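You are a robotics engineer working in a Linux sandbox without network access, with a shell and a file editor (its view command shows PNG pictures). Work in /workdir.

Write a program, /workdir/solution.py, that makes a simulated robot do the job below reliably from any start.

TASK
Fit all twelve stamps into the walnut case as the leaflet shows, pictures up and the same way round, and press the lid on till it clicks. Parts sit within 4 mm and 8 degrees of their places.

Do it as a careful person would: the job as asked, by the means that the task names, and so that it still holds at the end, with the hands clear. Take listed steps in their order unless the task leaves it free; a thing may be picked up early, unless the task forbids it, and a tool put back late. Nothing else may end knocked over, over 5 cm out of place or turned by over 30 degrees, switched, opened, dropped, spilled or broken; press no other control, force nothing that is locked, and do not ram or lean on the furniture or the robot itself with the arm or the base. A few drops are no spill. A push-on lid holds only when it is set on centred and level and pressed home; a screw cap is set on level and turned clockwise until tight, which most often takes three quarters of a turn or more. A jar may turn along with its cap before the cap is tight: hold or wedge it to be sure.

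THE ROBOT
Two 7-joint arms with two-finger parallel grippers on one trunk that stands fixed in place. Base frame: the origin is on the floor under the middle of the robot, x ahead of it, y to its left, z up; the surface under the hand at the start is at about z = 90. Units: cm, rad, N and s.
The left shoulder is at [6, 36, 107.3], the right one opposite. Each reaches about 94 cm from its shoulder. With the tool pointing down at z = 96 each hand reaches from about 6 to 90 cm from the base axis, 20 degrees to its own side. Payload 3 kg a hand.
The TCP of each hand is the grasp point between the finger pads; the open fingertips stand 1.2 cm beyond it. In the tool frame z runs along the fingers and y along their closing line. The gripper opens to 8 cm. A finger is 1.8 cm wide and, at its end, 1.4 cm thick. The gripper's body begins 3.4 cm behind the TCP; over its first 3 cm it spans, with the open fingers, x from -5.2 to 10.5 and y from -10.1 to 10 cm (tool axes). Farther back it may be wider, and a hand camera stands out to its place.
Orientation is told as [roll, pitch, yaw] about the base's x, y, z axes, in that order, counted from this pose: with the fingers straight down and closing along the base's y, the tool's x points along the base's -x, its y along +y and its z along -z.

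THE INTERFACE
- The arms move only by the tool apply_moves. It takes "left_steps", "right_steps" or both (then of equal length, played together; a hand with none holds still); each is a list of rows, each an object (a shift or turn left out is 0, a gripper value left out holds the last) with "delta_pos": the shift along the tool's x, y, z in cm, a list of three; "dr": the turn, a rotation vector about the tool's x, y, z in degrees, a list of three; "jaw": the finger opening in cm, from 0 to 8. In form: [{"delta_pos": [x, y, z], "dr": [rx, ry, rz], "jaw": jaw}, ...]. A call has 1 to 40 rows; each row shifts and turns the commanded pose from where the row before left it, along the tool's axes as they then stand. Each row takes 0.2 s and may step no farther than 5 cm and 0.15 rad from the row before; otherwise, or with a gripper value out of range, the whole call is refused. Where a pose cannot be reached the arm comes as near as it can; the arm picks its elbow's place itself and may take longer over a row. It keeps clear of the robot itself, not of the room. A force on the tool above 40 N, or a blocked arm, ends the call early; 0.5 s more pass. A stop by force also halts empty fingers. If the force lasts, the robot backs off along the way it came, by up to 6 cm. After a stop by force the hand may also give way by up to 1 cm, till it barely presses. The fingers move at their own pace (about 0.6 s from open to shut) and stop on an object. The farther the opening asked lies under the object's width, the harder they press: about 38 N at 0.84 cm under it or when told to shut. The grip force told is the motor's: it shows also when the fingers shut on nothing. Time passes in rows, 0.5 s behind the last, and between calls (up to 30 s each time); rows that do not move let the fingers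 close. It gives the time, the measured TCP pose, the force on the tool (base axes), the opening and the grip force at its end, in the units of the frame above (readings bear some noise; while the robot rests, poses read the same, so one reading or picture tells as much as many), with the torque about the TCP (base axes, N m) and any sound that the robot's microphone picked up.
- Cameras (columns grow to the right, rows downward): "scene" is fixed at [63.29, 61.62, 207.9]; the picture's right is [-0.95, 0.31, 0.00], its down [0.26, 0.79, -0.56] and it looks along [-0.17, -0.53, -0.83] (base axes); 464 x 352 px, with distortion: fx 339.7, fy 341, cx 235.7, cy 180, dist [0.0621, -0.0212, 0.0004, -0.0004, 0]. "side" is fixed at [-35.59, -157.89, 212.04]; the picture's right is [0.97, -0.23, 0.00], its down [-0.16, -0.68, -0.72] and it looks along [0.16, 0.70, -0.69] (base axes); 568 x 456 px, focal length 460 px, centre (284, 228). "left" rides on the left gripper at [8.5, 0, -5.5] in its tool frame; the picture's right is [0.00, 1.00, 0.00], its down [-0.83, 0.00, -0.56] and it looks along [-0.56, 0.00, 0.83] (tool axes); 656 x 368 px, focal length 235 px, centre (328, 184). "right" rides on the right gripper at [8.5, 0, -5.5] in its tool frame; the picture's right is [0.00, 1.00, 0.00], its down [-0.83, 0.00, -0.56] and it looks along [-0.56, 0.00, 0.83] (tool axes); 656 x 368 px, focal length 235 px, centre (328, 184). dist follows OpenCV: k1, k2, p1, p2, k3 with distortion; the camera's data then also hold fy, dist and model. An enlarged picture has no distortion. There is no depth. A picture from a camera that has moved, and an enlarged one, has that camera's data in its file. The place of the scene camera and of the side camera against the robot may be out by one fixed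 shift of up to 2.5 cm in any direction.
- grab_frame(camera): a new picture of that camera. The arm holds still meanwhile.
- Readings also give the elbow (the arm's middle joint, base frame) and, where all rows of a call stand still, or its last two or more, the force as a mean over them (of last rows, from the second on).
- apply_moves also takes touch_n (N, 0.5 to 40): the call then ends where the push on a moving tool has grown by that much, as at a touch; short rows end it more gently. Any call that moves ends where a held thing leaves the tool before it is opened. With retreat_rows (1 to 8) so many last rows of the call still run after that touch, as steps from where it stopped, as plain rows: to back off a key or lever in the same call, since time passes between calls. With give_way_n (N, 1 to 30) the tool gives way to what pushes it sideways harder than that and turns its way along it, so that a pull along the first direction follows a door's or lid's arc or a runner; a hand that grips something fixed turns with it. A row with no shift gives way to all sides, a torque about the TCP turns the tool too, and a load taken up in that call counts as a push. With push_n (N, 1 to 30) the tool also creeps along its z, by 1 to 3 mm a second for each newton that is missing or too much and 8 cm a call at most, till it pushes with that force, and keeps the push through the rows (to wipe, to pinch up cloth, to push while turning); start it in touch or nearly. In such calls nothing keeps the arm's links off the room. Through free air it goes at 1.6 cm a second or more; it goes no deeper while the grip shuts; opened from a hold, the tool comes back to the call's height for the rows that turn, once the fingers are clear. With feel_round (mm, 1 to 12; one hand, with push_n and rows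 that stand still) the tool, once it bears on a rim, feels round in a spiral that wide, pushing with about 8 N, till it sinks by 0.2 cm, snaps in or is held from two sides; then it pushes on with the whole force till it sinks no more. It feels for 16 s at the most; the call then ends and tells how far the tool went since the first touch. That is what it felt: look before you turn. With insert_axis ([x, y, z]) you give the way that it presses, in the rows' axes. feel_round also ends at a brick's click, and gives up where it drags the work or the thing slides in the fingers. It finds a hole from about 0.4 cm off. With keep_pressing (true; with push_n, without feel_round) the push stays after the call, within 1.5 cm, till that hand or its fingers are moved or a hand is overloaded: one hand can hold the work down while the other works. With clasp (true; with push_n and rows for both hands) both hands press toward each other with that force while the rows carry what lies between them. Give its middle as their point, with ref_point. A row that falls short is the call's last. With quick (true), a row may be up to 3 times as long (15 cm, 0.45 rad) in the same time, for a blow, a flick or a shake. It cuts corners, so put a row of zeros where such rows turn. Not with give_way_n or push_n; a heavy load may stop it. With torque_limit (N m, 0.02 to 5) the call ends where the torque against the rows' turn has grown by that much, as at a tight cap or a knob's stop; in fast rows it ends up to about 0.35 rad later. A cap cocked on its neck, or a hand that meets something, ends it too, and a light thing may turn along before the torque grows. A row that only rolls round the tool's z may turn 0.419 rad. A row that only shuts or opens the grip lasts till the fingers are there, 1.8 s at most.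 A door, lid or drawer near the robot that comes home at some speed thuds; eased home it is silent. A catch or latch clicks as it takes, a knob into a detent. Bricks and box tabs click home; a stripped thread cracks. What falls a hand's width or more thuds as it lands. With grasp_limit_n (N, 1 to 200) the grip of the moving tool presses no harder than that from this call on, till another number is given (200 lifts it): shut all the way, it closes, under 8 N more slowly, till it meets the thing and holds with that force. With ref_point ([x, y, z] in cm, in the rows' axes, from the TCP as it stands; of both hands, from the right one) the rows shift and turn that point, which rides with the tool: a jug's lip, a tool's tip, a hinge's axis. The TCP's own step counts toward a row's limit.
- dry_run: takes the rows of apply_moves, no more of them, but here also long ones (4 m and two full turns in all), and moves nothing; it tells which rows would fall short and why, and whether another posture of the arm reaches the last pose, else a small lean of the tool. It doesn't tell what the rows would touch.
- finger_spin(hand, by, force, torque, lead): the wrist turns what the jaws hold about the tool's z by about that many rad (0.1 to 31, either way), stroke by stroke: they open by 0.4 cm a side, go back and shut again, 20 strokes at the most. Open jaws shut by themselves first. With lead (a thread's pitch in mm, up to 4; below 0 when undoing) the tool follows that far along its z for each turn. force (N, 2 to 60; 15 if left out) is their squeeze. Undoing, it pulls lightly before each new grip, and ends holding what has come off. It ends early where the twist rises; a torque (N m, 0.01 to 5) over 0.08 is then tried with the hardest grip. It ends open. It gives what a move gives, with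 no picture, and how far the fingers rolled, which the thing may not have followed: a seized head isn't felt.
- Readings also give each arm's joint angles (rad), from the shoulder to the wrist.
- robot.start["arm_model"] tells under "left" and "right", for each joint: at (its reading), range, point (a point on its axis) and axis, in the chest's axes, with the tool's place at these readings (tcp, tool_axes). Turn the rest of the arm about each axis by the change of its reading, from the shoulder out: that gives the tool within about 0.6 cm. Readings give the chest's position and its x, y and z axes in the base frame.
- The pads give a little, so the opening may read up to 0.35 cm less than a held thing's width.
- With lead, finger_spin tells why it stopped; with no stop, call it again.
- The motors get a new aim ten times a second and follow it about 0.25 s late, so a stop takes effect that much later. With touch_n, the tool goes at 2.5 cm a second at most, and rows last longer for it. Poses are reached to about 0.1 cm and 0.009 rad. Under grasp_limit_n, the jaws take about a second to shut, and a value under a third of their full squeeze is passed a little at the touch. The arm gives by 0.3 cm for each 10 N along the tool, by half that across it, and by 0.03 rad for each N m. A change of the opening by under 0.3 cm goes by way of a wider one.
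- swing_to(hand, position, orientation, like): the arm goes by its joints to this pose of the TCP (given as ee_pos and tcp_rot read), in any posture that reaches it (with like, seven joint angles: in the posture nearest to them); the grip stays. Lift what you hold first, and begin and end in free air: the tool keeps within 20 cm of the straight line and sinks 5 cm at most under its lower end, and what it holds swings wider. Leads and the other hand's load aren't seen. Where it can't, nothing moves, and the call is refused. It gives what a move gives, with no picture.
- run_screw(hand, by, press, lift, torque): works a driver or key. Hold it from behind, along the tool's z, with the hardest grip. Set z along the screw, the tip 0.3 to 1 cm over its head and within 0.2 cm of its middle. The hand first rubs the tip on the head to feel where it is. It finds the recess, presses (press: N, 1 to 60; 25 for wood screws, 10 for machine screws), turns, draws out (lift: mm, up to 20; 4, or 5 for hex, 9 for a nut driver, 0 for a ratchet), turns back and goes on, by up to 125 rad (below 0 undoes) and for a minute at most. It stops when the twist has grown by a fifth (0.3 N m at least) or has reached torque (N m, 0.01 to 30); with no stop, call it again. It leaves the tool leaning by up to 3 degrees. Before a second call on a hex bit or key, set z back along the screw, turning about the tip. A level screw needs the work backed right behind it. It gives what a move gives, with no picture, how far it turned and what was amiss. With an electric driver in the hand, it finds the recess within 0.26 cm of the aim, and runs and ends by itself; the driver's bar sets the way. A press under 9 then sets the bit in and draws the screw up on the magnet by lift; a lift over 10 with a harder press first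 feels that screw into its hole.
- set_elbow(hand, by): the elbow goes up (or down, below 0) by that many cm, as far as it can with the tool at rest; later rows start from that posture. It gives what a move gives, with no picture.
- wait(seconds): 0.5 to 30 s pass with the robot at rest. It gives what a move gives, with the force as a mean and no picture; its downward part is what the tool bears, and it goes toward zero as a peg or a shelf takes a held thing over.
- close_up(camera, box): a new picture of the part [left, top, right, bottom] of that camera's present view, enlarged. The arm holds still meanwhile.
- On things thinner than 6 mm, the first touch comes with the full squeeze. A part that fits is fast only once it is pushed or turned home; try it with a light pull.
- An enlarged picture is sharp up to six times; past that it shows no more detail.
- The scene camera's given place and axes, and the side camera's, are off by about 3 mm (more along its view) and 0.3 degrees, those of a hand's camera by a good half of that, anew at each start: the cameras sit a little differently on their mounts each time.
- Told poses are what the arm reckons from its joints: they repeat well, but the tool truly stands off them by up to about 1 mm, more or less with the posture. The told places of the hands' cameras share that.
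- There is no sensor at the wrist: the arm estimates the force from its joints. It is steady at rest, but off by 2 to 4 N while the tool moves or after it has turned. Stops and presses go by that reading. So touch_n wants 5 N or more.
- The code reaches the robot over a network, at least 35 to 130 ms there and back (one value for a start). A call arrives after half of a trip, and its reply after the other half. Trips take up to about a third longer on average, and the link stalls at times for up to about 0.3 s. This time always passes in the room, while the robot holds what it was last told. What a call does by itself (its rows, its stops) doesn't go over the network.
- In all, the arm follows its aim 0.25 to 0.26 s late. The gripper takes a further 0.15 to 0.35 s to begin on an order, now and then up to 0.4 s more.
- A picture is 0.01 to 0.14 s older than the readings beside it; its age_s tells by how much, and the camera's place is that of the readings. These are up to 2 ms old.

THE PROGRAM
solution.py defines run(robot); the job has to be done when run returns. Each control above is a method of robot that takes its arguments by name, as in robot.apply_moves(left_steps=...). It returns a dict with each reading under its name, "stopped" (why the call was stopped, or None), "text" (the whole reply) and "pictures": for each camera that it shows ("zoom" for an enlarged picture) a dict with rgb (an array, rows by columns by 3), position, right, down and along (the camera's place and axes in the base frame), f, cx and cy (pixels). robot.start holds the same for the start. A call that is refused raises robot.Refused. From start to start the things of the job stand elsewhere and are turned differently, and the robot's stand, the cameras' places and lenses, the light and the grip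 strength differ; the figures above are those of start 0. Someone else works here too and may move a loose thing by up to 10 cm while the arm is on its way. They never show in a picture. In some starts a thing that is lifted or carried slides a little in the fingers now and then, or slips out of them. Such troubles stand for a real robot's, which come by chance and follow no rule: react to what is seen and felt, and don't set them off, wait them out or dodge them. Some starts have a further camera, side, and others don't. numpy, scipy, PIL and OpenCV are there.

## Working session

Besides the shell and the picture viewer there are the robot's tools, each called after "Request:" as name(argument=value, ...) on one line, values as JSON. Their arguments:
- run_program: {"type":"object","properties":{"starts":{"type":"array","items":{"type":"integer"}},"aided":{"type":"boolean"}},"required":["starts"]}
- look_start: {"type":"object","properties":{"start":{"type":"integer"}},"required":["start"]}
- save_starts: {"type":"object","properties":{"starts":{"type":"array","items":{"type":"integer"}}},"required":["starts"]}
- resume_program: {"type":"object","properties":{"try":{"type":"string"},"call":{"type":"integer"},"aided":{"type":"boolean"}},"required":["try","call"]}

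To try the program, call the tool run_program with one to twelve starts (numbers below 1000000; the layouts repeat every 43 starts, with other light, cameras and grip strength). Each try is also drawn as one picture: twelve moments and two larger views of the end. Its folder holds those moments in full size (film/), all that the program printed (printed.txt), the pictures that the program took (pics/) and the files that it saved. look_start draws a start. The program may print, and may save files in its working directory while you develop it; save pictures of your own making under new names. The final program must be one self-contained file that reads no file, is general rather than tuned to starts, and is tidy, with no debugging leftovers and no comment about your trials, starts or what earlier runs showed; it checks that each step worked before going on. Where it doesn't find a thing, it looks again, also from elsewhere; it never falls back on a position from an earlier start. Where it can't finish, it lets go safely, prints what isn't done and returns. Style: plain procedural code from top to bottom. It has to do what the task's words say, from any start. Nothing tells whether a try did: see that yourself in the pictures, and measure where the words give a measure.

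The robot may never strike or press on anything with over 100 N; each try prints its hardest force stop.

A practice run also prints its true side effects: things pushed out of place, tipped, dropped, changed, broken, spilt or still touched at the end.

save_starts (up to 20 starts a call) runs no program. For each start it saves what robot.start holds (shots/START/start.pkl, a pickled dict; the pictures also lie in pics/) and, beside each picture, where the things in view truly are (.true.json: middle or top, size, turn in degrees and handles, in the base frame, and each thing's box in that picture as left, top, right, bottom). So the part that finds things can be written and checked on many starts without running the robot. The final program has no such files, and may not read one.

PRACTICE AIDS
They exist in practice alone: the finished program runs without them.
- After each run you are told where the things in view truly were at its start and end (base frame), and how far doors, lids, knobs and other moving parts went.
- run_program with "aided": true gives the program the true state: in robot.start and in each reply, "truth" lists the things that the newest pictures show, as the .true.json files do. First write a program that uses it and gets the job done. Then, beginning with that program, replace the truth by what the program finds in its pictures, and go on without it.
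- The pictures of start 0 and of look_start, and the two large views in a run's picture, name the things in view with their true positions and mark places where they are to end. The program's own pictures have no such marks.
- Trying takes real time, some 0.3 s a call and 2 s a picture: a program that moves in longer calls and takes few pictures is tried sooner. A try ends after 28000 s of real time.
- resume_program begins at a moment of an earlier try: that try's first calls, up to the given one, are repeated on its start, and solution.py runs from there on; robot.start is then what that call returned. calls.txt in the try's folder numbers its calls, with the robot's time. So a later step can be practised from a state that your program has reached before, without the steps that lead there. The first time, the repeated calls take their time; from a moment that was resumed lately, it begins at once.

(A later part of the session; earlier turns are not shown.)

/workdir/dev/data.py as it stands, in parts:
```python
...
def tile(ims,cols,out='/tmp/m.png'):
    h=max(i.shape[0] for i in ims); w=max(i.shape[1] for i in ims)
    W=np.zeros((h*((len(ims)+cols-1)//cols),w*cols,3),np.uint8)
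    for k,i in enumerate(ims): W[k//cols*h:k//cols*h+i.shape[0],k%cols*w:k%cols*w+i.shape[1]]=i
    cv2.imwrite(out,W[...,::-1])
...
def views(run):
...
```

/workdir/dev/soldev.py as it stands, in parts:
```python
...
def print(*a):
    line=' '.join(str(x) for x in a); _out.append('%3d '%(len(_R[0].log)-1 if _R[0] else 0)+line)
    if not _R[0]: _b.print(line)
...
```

Request:
run_program(starts=[130,218,437,1041,5000,77762,123435,900016], aided=true)

```text
start 130: the program ran to its end; ended at 20 s after 8 calls; force stops 0; side effects: none; picture: runs/030_start130/film.png
truly, at the start (base frame, cm): walnut stamp case middle [76.0, 8.7, 91.0], turned -77.0 degrees; house stamp middle [80.8, -8.7, 91.3], turned 71.0 degrees; bird stamp middle [64.4, 16.3, 91.3], turned 15.0 degrees; leaf stamp middle [72.2, 35.6, 91.3], turned 119.0 degrees; toadstool stamp middle [74.2, 42.5, 91.3], turned 125.0 degrees; cat stamp middle [70.0, 26.3, 91.3], turned 35.0 degrees; tree stamp middle [63.1, -29.0, 91.3], turned -164.0 degrees; heart stamp middle [73.6, -5.4, 91.3], turned -103.0 degrees; star stamp middle [95.7, -18.9, 91.3], turned -161.0 degrees; flower stamp middle [66.9, -15.2, 91.3], turned -17.0 degrees; cup stamp middle [84.0, 40.1, 91.3], turned 49.0 degrees; apple stamp middle [58.4, 15.5, 91.3], turned 119.0 degrees; cloud stamp middle [61.4, 22.5, 91.3], turned 37.0 degrees; stamp case lid middle [82.5, -36.6, 92.2], turned -63.0 degrees; pen barrel middle [75.0, -52.0, 95.5], turned -90.0 degrees
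truly, at the end (base frame, cm): walnut stamp case middle [76.0, 8.7, 91.0], turned -77.0 degrees; house stamp middle [80.8, -8.7, 91.3], turned 71.0 degrees; bird stamp middle [64.4, 16.3, 91.3], turned 15.0 degrees; leaf stamp middle [72.2, 35.6, 91.3], turned 119.0 degrees; toadstool stamp middle [74.2, 42.5, 91.3], turned 125.0 degrees; cat stamp middle [70.0, 26.3, 91.3], turned 35.0 degrees; tree stamp middle [63.1, -29.0, 91.3], turned -164.0 degrees; heart stamp middle [73.6, -5.4, 91.3], turned -103.0 degrees; star stamp middle [95.7, -18.9, 91.3], turned -161.0 degrees; flower stamp middle [66.9, -15.2, 91.3], turned -17.0 degrees; cup stamp middle [84.0, 40.1, 91.3], turned 49.0 degrees; apple stamp middle [58.4, 15.5, 91.3], turned 119.0 degrees; cloud stamp middle [61.4, 22.5, 91.3], turned 37.0 degrees; stamp case lid middle [82.5, -36.6, 92.2], turned -63.0 degrees; ink refill middle [75.0, -64.0, 96.7], turned -90.0 degrees; trim ring middle [75.0, -58.0, 94.0], turned -90.0 degrees
real 13 cpu 3 packed 0   8 Not done: x

start 218: the program ran to its end; ended at 20 s after 8 calls; force stops 0; side effects: none; picture: runs/030_start218/film.png
truly, at the start (base frame, cm): walnut stamp case middle [76.5, 3.8, 91.0], turned -99.0 degrees; house stamp middle [74.3, -22.9, 91.3], turned 41.0 degrees; bird stamp middle [62.5, -16.8, 91.3], turned 62.0 degrees; leaf stamp middle [78.2, 21.6, 91.3], turned -161.0 degrees; toadstool stamp middle [78.8, 27.7, 91.3], turned 175.0 degrees; cat stamp middle [72.3, 36.2, 91.3], turned -94.0 degrees; tree stamp middle [82.5, -16.0, 91.3], turned 89.0 degrees; heart stamp middle [63.9, -4.5, 91.3], turned 25.0 degrees; star stamp middle [70.0, -12.0, 91.3], turned 150.0 degrees; flower stamp middle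 [61.0, 8.6, 91.3], turned -134.0 degrees; cup stamp middle [86.0, 30.7, 91.3], turned 79.0 degrees; apple stamp middle [59.2, 30.1, 91.3], turned 93.0 degrees; cloud stamp middle [62.3, 22.0, 91.3], turned -165.0 degrees; stamp case lid middle [93.8, -29.5, 92.2], turned 8.0 degrees; pen barrel middle [75.0, -57.0, 95.5], turned -90.0 degrees
truly, at the end (base frame, cm): walnut stamp case middle [76.5, 3.8, 91.0], turned -99.0 degrees; house stamp middle [74.3, -22.9, 91.3], turned 41.0 degrees; bird stamp middle [62.5, -16.8, 91.3], turned 62.0 degrees; leaf stamp middle [78.2, 21.6, 91.3], turned -161.0 degrees; toadstool stamp middle [78.8, 27.7, 91.3], turned 175.0 degrees; cat stamp middle [72.3, 36.2, 91.3], turned -94.0 degrees; tree stamp middle [82.5, -16.0, 91.3], turned 89.0 degrees; heart stamp middle [63.9, -4.5, 91.3], turned 25.0 degrees; star stamp middle [70.0, -12.0, 91.3], turned 150.0 degrees; flower stamp middle [61.0, 8.6, 91.3], turned -134.0 degrees; cup stamp middle [86.0, 30.7, 91.3], turned 79.0 degrees; apple stamp middle [59.2, 30.1, 91.3], turned 93.0 degrees; cloud stamp middle [62.3, 22.0, 91.3], turned -165.0 degrees; stamp case lid middle [93.8, -29.5, 92.2], turned 8.0 degrees; ink refill middle [75.0, -69.0, 96.7], turned -90.0 degrees; trim ring middle [75.0, -63.0, 94.0], turned -90.0 degrees
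real 16 cpu 3 packed 0   8 Not done: x

start 437: the program ran to its end; ended at 20 s after 8 calls; force stops 0; side effects: none; picture: runs/030_start437/film.png
truly, at the start (base frame, cm): walnut stamp case middle [79.9, 11.4, 91.0], turned -91.0 degrees; house stamp middle [64.3, -18.8, 91.3], turned 127.0 degrees; bird stamp middle [60.4, -1.6, 91.3], turned -13.0 degrees; leaf stamp middle [60.4, 36.7, 91.3], turned -103.0 degrees; toadstool stamp middle [80.4, 27.1, 91.3], turned -143.0 degrees; cat stamp middle [68.1, 30.5, 91.3], turned 178.0 degrees; tree stamp middle [69.5, -9.0, 91.3], turned 33.0 degrees; heart stamp middle [62.2, 4.7, 91.3], turned -73.0 degrees; star stamp middle [74.7, -19.3, 91.3], turned -109.0 degrees; flower stamp middle [74.1, 24.0, 91.3], turned -88.0 degrees; cup stamp middle [79.2, -7.1, 91.3], turned 83.0 degrees; apple stamp middle [67.6, 11.8, 91.3], turned -141.0 degrees; cloud stamp middle [89.4, 41.6, 91.3], turned 174.0 degrees; stamp case lid middle [94.3, -28.0, 92.2], turned -172.0 degrees
truly, at the end (base frame, cm): walnut stamp case middle [79.9, 11.4, 91.0], turned -91.0 degrees; house stamp middle [64.3, -18.8, 91.3], turned 127.0 degrees; bird stamp middle [60.4, -1.6, 91.3], turned -13.0 degrees; leaf stamp middle [60.4, 36.7, 91.3], turned -103.0 degrees; toadstool stamp middle [80.4, 27.1, 91.3], turned -143.0 degrees; cat stamp middle [68.1, 30.5, 91.3], turned 178.0 degrees; tree stamp middle [69.5, -9.0, 91.3], turned 33.0 degrees; heart stamp middle [62.2, 4.7, 91.3], turned -73.0 degrees; star stamp middle [74.7, -19.3, 91.3], turned -109.0 degrees; flower stamp middle [74.1, 24.0, 91.3], turned -88.0 degrees; cup stamp middle [79.2, -7.1, 91.3], turned 83.0 degrees; apple stamp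 middle [67.6, 11.8, 91.3], turned -141.0 degrees; cloud stamp middle [89.4, 41.6, 91.3], turned 174.0 degrees; stamp case lid middle [94.3, -28.0, 92.2], turned -172.0 degrees; ink refill middle [75.0, -64.0, 96.7], turned -90.0 degrees; trim ring middle [75.0, -58.0, 94.0], turned -90.0 degrees
real 13 cpu 3 packed 0   8 Not done: x

start 1041: the program ran to its end; ended at 28 s after 9 calls; force stops 0; side effects: none; picture: runs/030_start1041/film.png
truly, at the start (base frame, cm): walnut stamp case middle [76.9, -7.4, 91.0], turned -79.0 degrees; house stamp middle [68.6, -49.3, 91.3], turned -148.0 degrees; bird stamp middle [64.8, -28.1, 91.3], turned 120.0 degrees; leaf stamp middle [78.8, 7.5, 91.3], turned 25.0 degrees; toadstool stamp middle [63.6, 5.0, 91.3], turned -170.0 degrees; cat stamp middle [75.1, 16.1, 91.3], turned 32.0 degrees; tree stamp middle [77.9, -34.2, 91.3], turned 79.0 degrees; heart stamp middle [62.9, -17.4, 91.3], turned -101.0 degrees; star stamp middle [67.1, -38.1, 91.3], turned 93.0 degrees; flower stamp middle [61.2, -10.1, 91.3], turned -75.0 degrees; cup stamp middle [67.3, 16.9, 91.3], turned 134.0 degrees; apple stamp middle [65.6, -3.0, 91.3], turned 92.0 degrees; cloud stamp middle [93.2, 24.8, 91.3], turned 127.0 degrees; stamp case lid middle [84.2, -47.8, 92.2], turned -91.0 degrees
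truly, at the end (base frame, cm): walnut stamp case middle [76.9, -7.4, 91.0], turned -79.0 degrees; house stamp middle [68.6, -49.3, 91.3], turned -148.0 degrees; bird stamp middle [64.8, -28.1, 91.3], turned 120.0 degrees; leaf stamp middle [78.8, 7.5, 91.3], turned 25.0 degrees; toadstool stamp middle [63.6, 5.0, 91.3], turned -170.0 degrees; cat stamp middle [75.1, 16.1, 91.3], turned 32.0 degrees; tree stamp middle [77.9, -34.2, 91.3], turned 79.0 degrees; heart stamp middle [62.9, -17.4, 91.3], turned -101.0 degrees; star stamp middle [67.1, -38.1, 91.3], turned 93.0 degrees; flower stamp middle [61.2, -10.1, 91.3], turned -75.0 degrees; cup stamp middle [67.3, 16.9, 91.3], turned 134.0 degrees; apple stamp middle [65.6, -3.0, 91.3], turned 92.0 degrees; cloud stamp middle [93.2, 24.8, 91.3], turned 127.0 degrees; stamp case lid middle [84.2, -47.8, 92.2], turned -91.0 degrees; pen barrel middle [75.0, -67.0, 95.5], turned -90.0 degrees; ink refill middle [75.0, -79.0, 96.7], turned -90.0 degrees
real 20 cpu 3 packed 0   9 Not done: x

start 5000: the program ran to its end; ended at 19 s after 8 calls; force stops 0; side effects: none; picture: runs/030_start5000/film.png
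truly, at the start (base frame, cm): walnut stamp case middle [75.5, 5.0, 91.0], turned 80.0 degrees; house stamp middle [61.8, -19.2, 91.3], turned 48.0 degrees; bird stamp middle [71.3, -22.1, 91.3], turned 91.0 degrees; leaf stamp middle [62.5, 6.5, 91.3], turned 33.0 degrees; toadstool stamp middle [62.0, -1.2, 91.3], turned -2.0 degrees; cat stamp middle [72.4, 23.5, 91.3], turned 43.0 degrees; tree stamp middle [75.5, -15.4, 91.3], turned 34.0 degrees; heart stamp middle [57.5, -6.4, 91.3], turned 22.0 degrees; star stamp middle [90.7, -20.4, 91.3], turned 177.0 degrees; flower stamp middle [82.9, -9.9, 91.3], turned 7.0 degrees; cup stamp middle [76.6, 36.2, 91.3], turned -85.0 degrees; apple stamp middle [67.1, 32.8, 91.3], turned 169.0 degrees; cloud stamp middle [60.7, 13.6, 91.3], turned 114.0 degrees; stamp case lid middle [72.6, -38.2, 92.2], turned -55.0 degrees
truly, at the end (base frame, cm): walnut stamp case middle [75.5, 5.0, 91.0], turned 80.0 degrees; house stamp middle [61.8, -19.2, 91.3], turned 48.0 degrees; bird stamp middle [71.3, -22.1, 91.3], turned 91.0 degrees; leaf stamp middle [62.5, 6.5, 91.3], turned 33.0 degrees; toadstool stamp middle [62.0, -1.2, 91.3], turned -2.0 degrees; cat stamp middle [72.4, 23.5, 91.3], turned 43.0 degrees; tree stamp middle [75.5, -15.4, 91.3], turned 34.0 degrees; heart stamp middle [57.5, -6.4, 91.3], turned 22.0 degrees; star stamp middle [90.7, -20.4, 91.3], turned 177.0 degrees; flower stamp middle [82.9, -9.9, 91.3], turned 7.0 degrees; cup stamp middle [76.6, 36.2, 91.3], turned -85.0 degrees; apple stamp middle [67.1, 32.8, 91.3], turned 169.0 degrees; cloud stamp middle [60.7, 13.6, 91.3], turned 114.0 degrees; stamp case lid middle [72.6, -38.2, 92.2], turned -55.0 degrees; ink refill middle [75.0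, -69.0, 96.7], turned -90.0 degrees; trim ring middle [75.0, -63.0, 94.0], turned -90.0 degrees
real 14 cpu 3 packed 0   8 Not done: x

start 77762: the program ran to its end; ended at 20 s after 8 calls; force stops 0; side effects: none; picture: runs/030_start77762/film.png
truly, at the start (base frame, cm): walnut stamp case middle [76.1, 11.0, 91.0], turned 95.0 degrees; house stamp middle [65.0, -14.6, 91.3], turned -169.0 degrees; bird stamp middle [71.2, -6.0, 91.3], turned 85.0 degrees; leaf stamp middle [73.0, 28.2, 91.3], turned -72.0 degrees; toadstool stamp middle [60.3, 38.6, 91.3], turned 89.0 degrees; cat stamp middle [88.8, 38.6, 91.3], turned 5.0 degrees; tree stamp middle [65.7, 21.0, 91.3], turned 12.0 degrees; heart stamp middle [61.5, 1.3, 91.3], turned -3.0 degrees; star stamp middle [80.1, -3.0, 91.3], turned 116.0 degrees; flower stamp middle [82.3, -10.1, 91.3], turned -89.0 degrees; cup stamp middle [59.3, 11.4, 91.3], turned -26.0 degrees; apple stamp middle [66.8, 4.1, 91.3], turned 84.0 degrees; cloud stamp middle [60.2, 33.9, 91.3], turned 176.0 degrees; stamp case lid middle [74.8, -37.1, 92.2], turned 137.0 degrees
truly, at the end (base frame, cm): walnut stamp case middle [76.1, 11.0, 91.0], turned 95.0 degrees; house stamp middle [65.0, -14.6, 91.3], turned -169.0 degrees; bird stamp middle [71.2, -6.0, 91.3], turned 85.0 degrees; leaf stamp middle [73.0, 28.2, 91.3], turned -72.0 degrees; toadstool stamp middle [60.3, 38.6, 91.3], turned 89.0 degrees; cat stamp middle [88.8, 38.6, 91.3], turned 5.0 degrees; tree stamp middle [65.7, 21.0, 91.3], turned 12.0 degrees; heart stamp middle [61.5, 1.3, 91.3], turned -3.0 degrees; star stamp middle [80.1, -3.0, 91.3], turned 116.0 degrees; flower stamp middle [82.3, -10.1, 91.3], turned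 -89.0 degrees; cup stamp middle [59.3, 11.4, 91.3], turned -26.0 degrees; apple stamp middle [66.8, 4.1, 91.3], turned 84.0 degrees; cloud stamp middle [60.2, 33.9, 91.3], turned 176.0 degrees; stamp case lid middle [74.8, -37.1, 92.2], turned 137.0 degrees; ink refill middle [75.0, -64.0, 96.7], turned -90.0 degrees; trim ring middle [75.0, -58.0, 94.0], turned -90.0 degrees
real 13 cpu 2 packed 0   8 Not done: x

start 123435: the program ran to its end; ended at 28 s after 9 calls; force stops 0; side effects: none; picture: runs/030_start123435/film.png
truly, at the start (base frame, cm): walnut stamp case middle [78.3, -3.6, 91.0], turned -90.0 degrees; house stamp middle [79.2, -16.7, 91.3], turned -13.0 degrees; bird stamp middle [70.6, -20.5, 91.3], turned 163.0 degrees; leaf stamp middle [71.9, 21.8, 91.3], turned 1.0 degrees; toadstool stamp middle [60.3, 14.8, 91.3], turned 82.0 degrees; cat stamp middle [84.0, 24.9, 91.3], turned 58.0 degrees; tree stamp middle [82.6, -23.3, 91.3], turned 127.0 degrees; heart stamp middle [63.1, -28.6, 91.3], turned -87.0 degrees; star stamp middle [61.8, 0.0, 91.3], turned -81.0 degrees; flower stamp middle [82.0, -30.3, 91.3], turned 57.0 degrees; cup stamp middle [83.2, 11.4, 91.3], turned -140.0 degrees; apple stamp middle [59.4, -7.0, 91.3], turned -62.0 degrees; cloud stamp middle [61.0, 8.0, 91.3], turned -105.0 degrees; stamp case lid middle [76.8, -49.6, 92.2], turned -53.0 degrees
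truly, at the end (base frame, cm): walnut stamp case middle [78.3, -3.6, 91.0], turned -90.0 degrees; house stamp middle [79.2, -16.7, 91.3], turned -13.0 degrees; bird stamp middle [70.6, -20.5, 91.3], turned 163.0 degrees; leaf stamp middle [71.9, 21.8, 91.3], turned 1.0 degrees; toadstool stamp middle [60.3, 14.8, 91.3], turned 82.0 degrees; cat stamp middle [84.0, 24.9, 91.3], turned 58.0 degrees; tree stamp middle [82.6, -23.3, 91.3], turned 127.0 degrees; heart stamp middle [63.1, -28.6, 91.3], turned -87.0 degrees; star stamp middle [61.8, 0.0, 91.3], turned -81.0 degrees; flower stamp middle [82.0, -30.3, 91.3], turned 57.0 degrees; cup stamp middle [83.2, 11.4, 91.3], turned -140.0 degrees; apple stamp middle [59.4, -7.0, 91.3], turned -62.0 degrees; cloud stamp middle [61.0, 8.0, 91.3], turned -105.0 degrees; stamp case lid middle [76.8, -49.6, 92.2], turned -53.0 degrees; pen barrel middle [75.0, -67.0, 95.5], turned -90.0 degrees; ink refill middle [75.0, -79.0, 96.7], turned -90.0 degrees
real 18 cpu 2 packed 0   9 Not done: x

start 900016: the program ran to its end; ended at 27 s after 9 calls; force stops 0; side effects: none; picture: runs/030_start900016/film.png
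truly, at the start (base frame, cm): walnut stamp case middle [75.0, -20.1, 91.0], turned -72.0 degrees; house stamp middle [92.7, -44.8, 91.3], turned 124.0 degrees; bird stamp middle [84.8, -39.0, 91.3], turned -81.0 degrees; leaf stamp middle [75.0, -2.9, 91.3], turned 112.0 degrees; toadstool stamp middle [84.0, -5.9, 91.3], turned 78.0 degrees; cat stamp middle [78.7, 8.1, 91.3], turned 24.0 degrees; tree stamp middle [77.5, -40.2, 91.3], turned 154.0 degrees; heart stamp middle [70.1, -42.1, 91.3], turned 30.0 degrees; star stamp middle [62.3, -31.3, 91.3], turned -126.0 degrees; flower stamp middle [68.1, -2.2, 91.3], turned 42.0 degrees; cup stamp middle [62.0, -16.4, 91.3], turned 66.0 degrees; apple stamp middle [62.3, -4.1, 91.3], turned 97.0 degrees; cloud stamp middle [83.1, 0.3, 91.3], turned -45.0 degrees; stamp case lid middle [70.2, -56.6, 92.2], turned -174.0 degrees
truly, at the end (base frame, cm): walnut stamp case middle [75.0, -20.1, 91.0], turned -72.0 degrees; house stamp middle [92.7, -44.8, 91.3], turned 124.0 degrees; bird stamp middle [84.8, -39.0, 91.3], turned -81.0 degrees; leaf stamp middle [75.0, -2.9, 91.3], turned 112.0 degrees; toadstool stamp middle [84.0, -5.9, 91.3], turned 78.0 degrees; cat stamp middle [78.7, 8.1, 91.3], turned 24.0 degrees; tree stamp middle [77.5, -40.2, 91.3], turned 154.0 degrees; heart stamp middle [70.1, -42.1, 91.3], turned 30.0 degrees; star stamp middle [62.3, -31.3, 91.3], turned -126.0 degrees; flower stamp middle [68.1, -2.2, 91.3], turned 42.0 degrees; cup stamp middle [62.0, -16.4, 91.3], turned 66.0 degrees; apple stamp middle [62.3, -4.1, 91.3], turned 97.0 degrees; cloud stamp middle [83.1, 0.3, 91.3], turned -45.0 degrees; stamp case lid middle [70.2, -56.6, 92.2], turned -174.0 degrees; pen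 barrel middle [75.0, -77.0, 95.5], turned -90.0 degrees; pen parts block middle [75.0, -83.0, 92.2], turned -90.0 degrees
real 19 cpu 3 packed 0   9 Not done: x
```

```bash
cd /workdir/dev && cat > /tmp/a.py <<'E'
from data import *
ims=[]
for d in sorted(glob.glob('/workdir/runs/030_*')):
    run=d.split('/')[-1]; V=views(run); im=V[-1]['rgb'].astype('u1').copy(); cv2.putText(im,run[9:],(3,18),0,.6,(255,0,0),2); ims.append(im)
tile(ims,3)
E
./p /tmp/a.py
```

```text
(no output)
```

View /tmp/m.png

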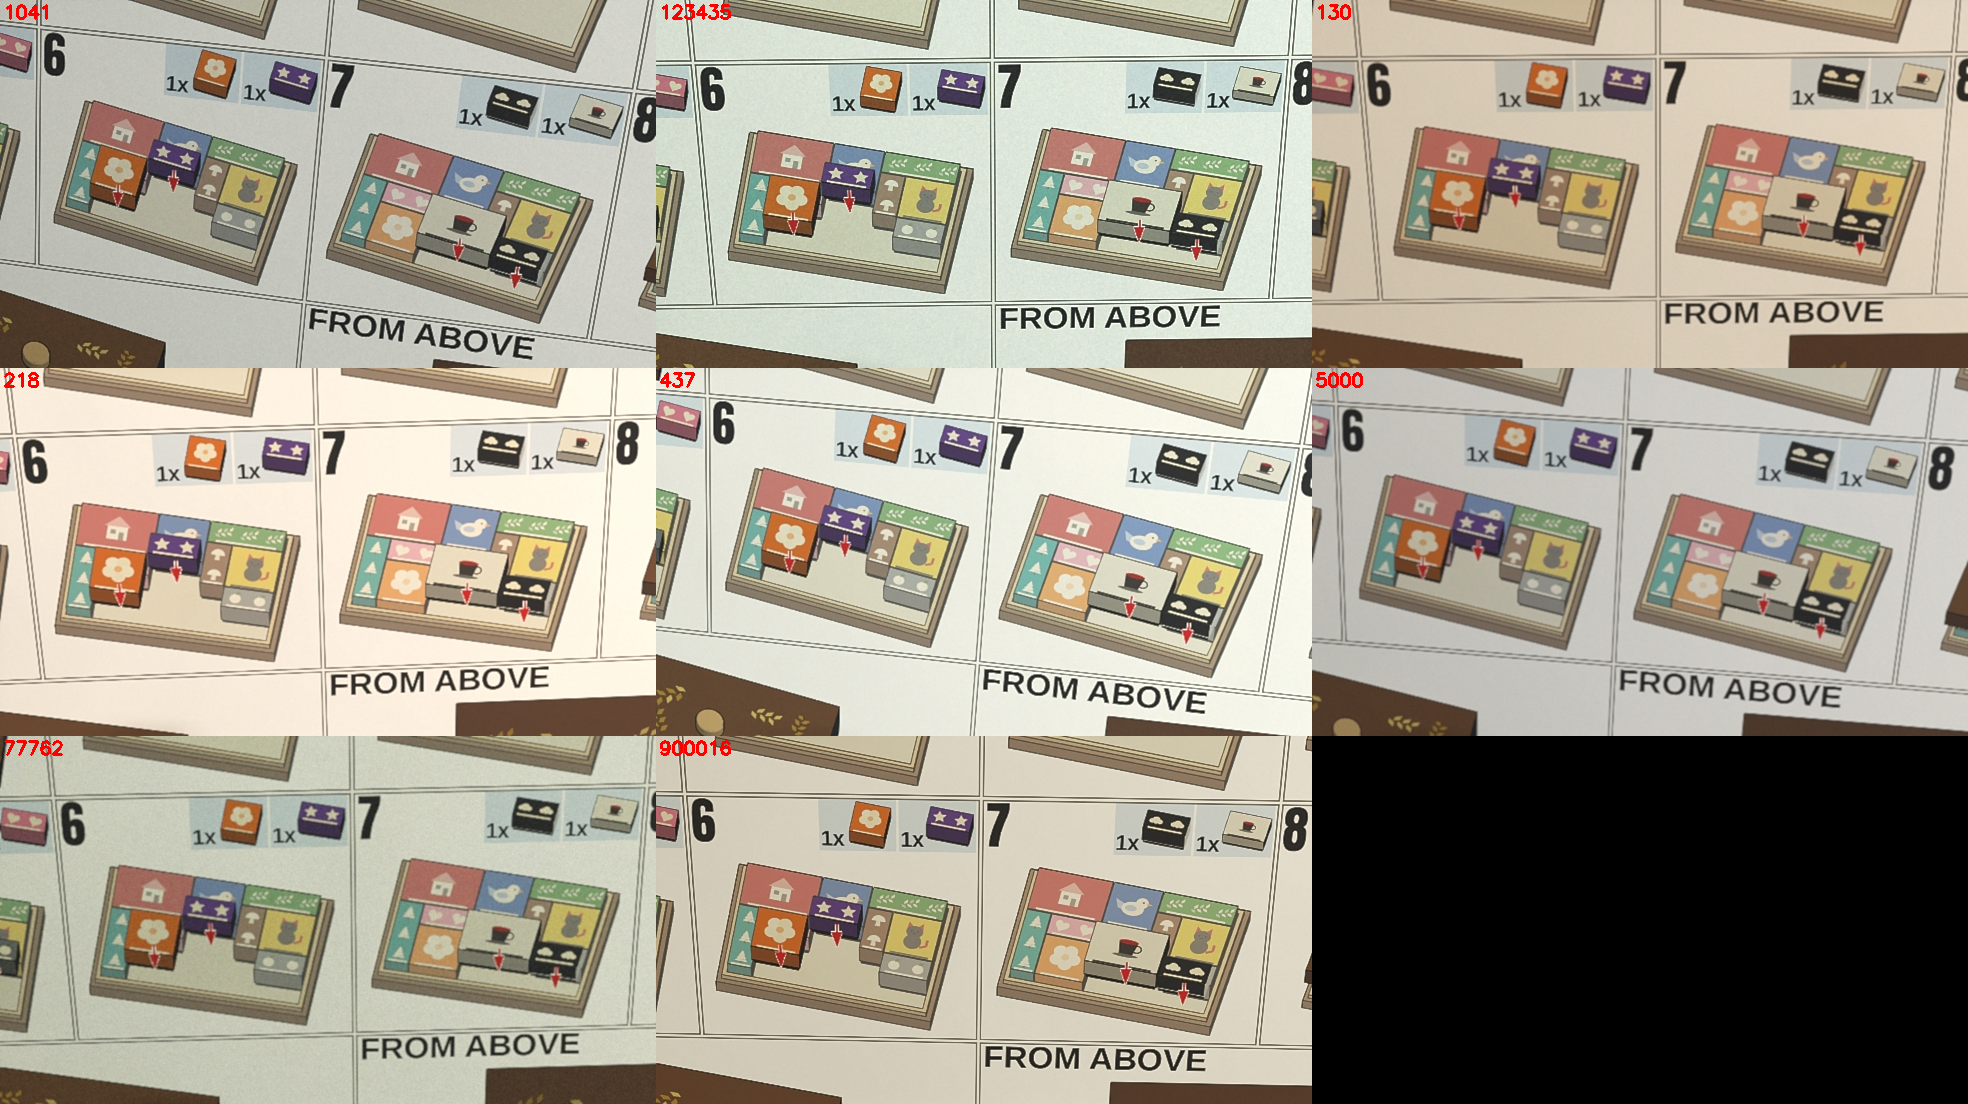

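```bash
cd /workdir/runs; ls 023_start12/film; python3 -c "
from PIL import Image
im=Image.open('023_start12/film.png'); print(im.size)"; cat ../shots/12/pics/000_scene.true.json | head -c 1500; ls ../shots/12/pics
```

```text
00_0s.png
01_21s.png
02_54s.png
03_81s.png
04_104s.png
05_134s.png
06_160s.png
07_215s.png
08_256s.png
09_305s.png
10_379s.png
11_424s.png
(1280, 1000)
{"time_s": 0.0, "things": [{"name": "walnut stamp case", "centre": [75.5, 5.0, 91.0], "size": [17.6, 11.6, 2.0], "yaw": 80.0, "tilt": 0, "foot_top_z": [90.0, 92.0], "box": [105, 188, 149, 208]}, {"name": "house stamp", "centre": [61.8, -19.2, 91.3], "size": [5.9, 3.9, 2.6], "yaw": 48.0, "tilt": 0, "foot_top_z": [90.0, 92.6], "box": [167, 178, 179, 186]}, {"name": "bird stamp", "centre": [71.3, -22.1, 91.3], "size": [3.9, 3.9, 2.6], "yaw": 91.0, "tilt": 0, "foot_top_z": [90.0, 92.6], "box": [155, 176, 164, 182]}, {"name": "leaf stamp", "centre": [62.5, 6.5, 91.3], "size": [5.9, 1.9, 2.6], "yaw": 33.0, "tilt": 0, "foot_top_z": [90.0, 92.6], "box": [145, 195, 159, 203]}, {"name": "toadstool stamp", "centre": [62.0, -1.2, 91.3], "size": [1.9, 3.9, 2.6], "yaw": -2.0, "tilt": 0, "foot_top_z": [90.0, 92.6], "box": [155, 190, 163, 197]}, {"name": "cat stamp", "centre": [72.4, 23.5, 91.3], "size": [3.9, 3.9, 2.6], "yaw": 43.0, "tilt": 0, "foot_top_z": [90.0, 92.6], "box": [107, 208, 119, 218]}, {"name": "tree stamp", "centre": [75.5, -15.4, 91.3], "size": [1.9, 5.9, 2.6], "yaw": 34.0, "tilt": 0, "foot_top_z": [90.0, 92.6], "box": [144, 179, 150, 186]}, {"name": "heart stamp", "centre": [57.5, -6.4, 91.3], "size": [3.9, 1.9, 2.6], "yaw": 22.0, "tilt": 0, "foot_top_z": [90.0, 92.6], "box": [168, 187, 176, 194]}, {"name": "star stamp", "centre": [90.7, -20.4, 91.3], "size": [3.9, 1.9, 2.6], "yaw": 177.0, "tilt":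 0, "foot_top_z": [90.0, 92.6], "box": [122, 176, 130, 182]}, {"name": "flowe000_left.json
000_left.png
000_left.true.json
000_right.json
000_right.png
000_right.true.json
000_scene.json
000_scene.png
000_scene.true.json
000_side.json
000_side.png
000_side.true.json
```

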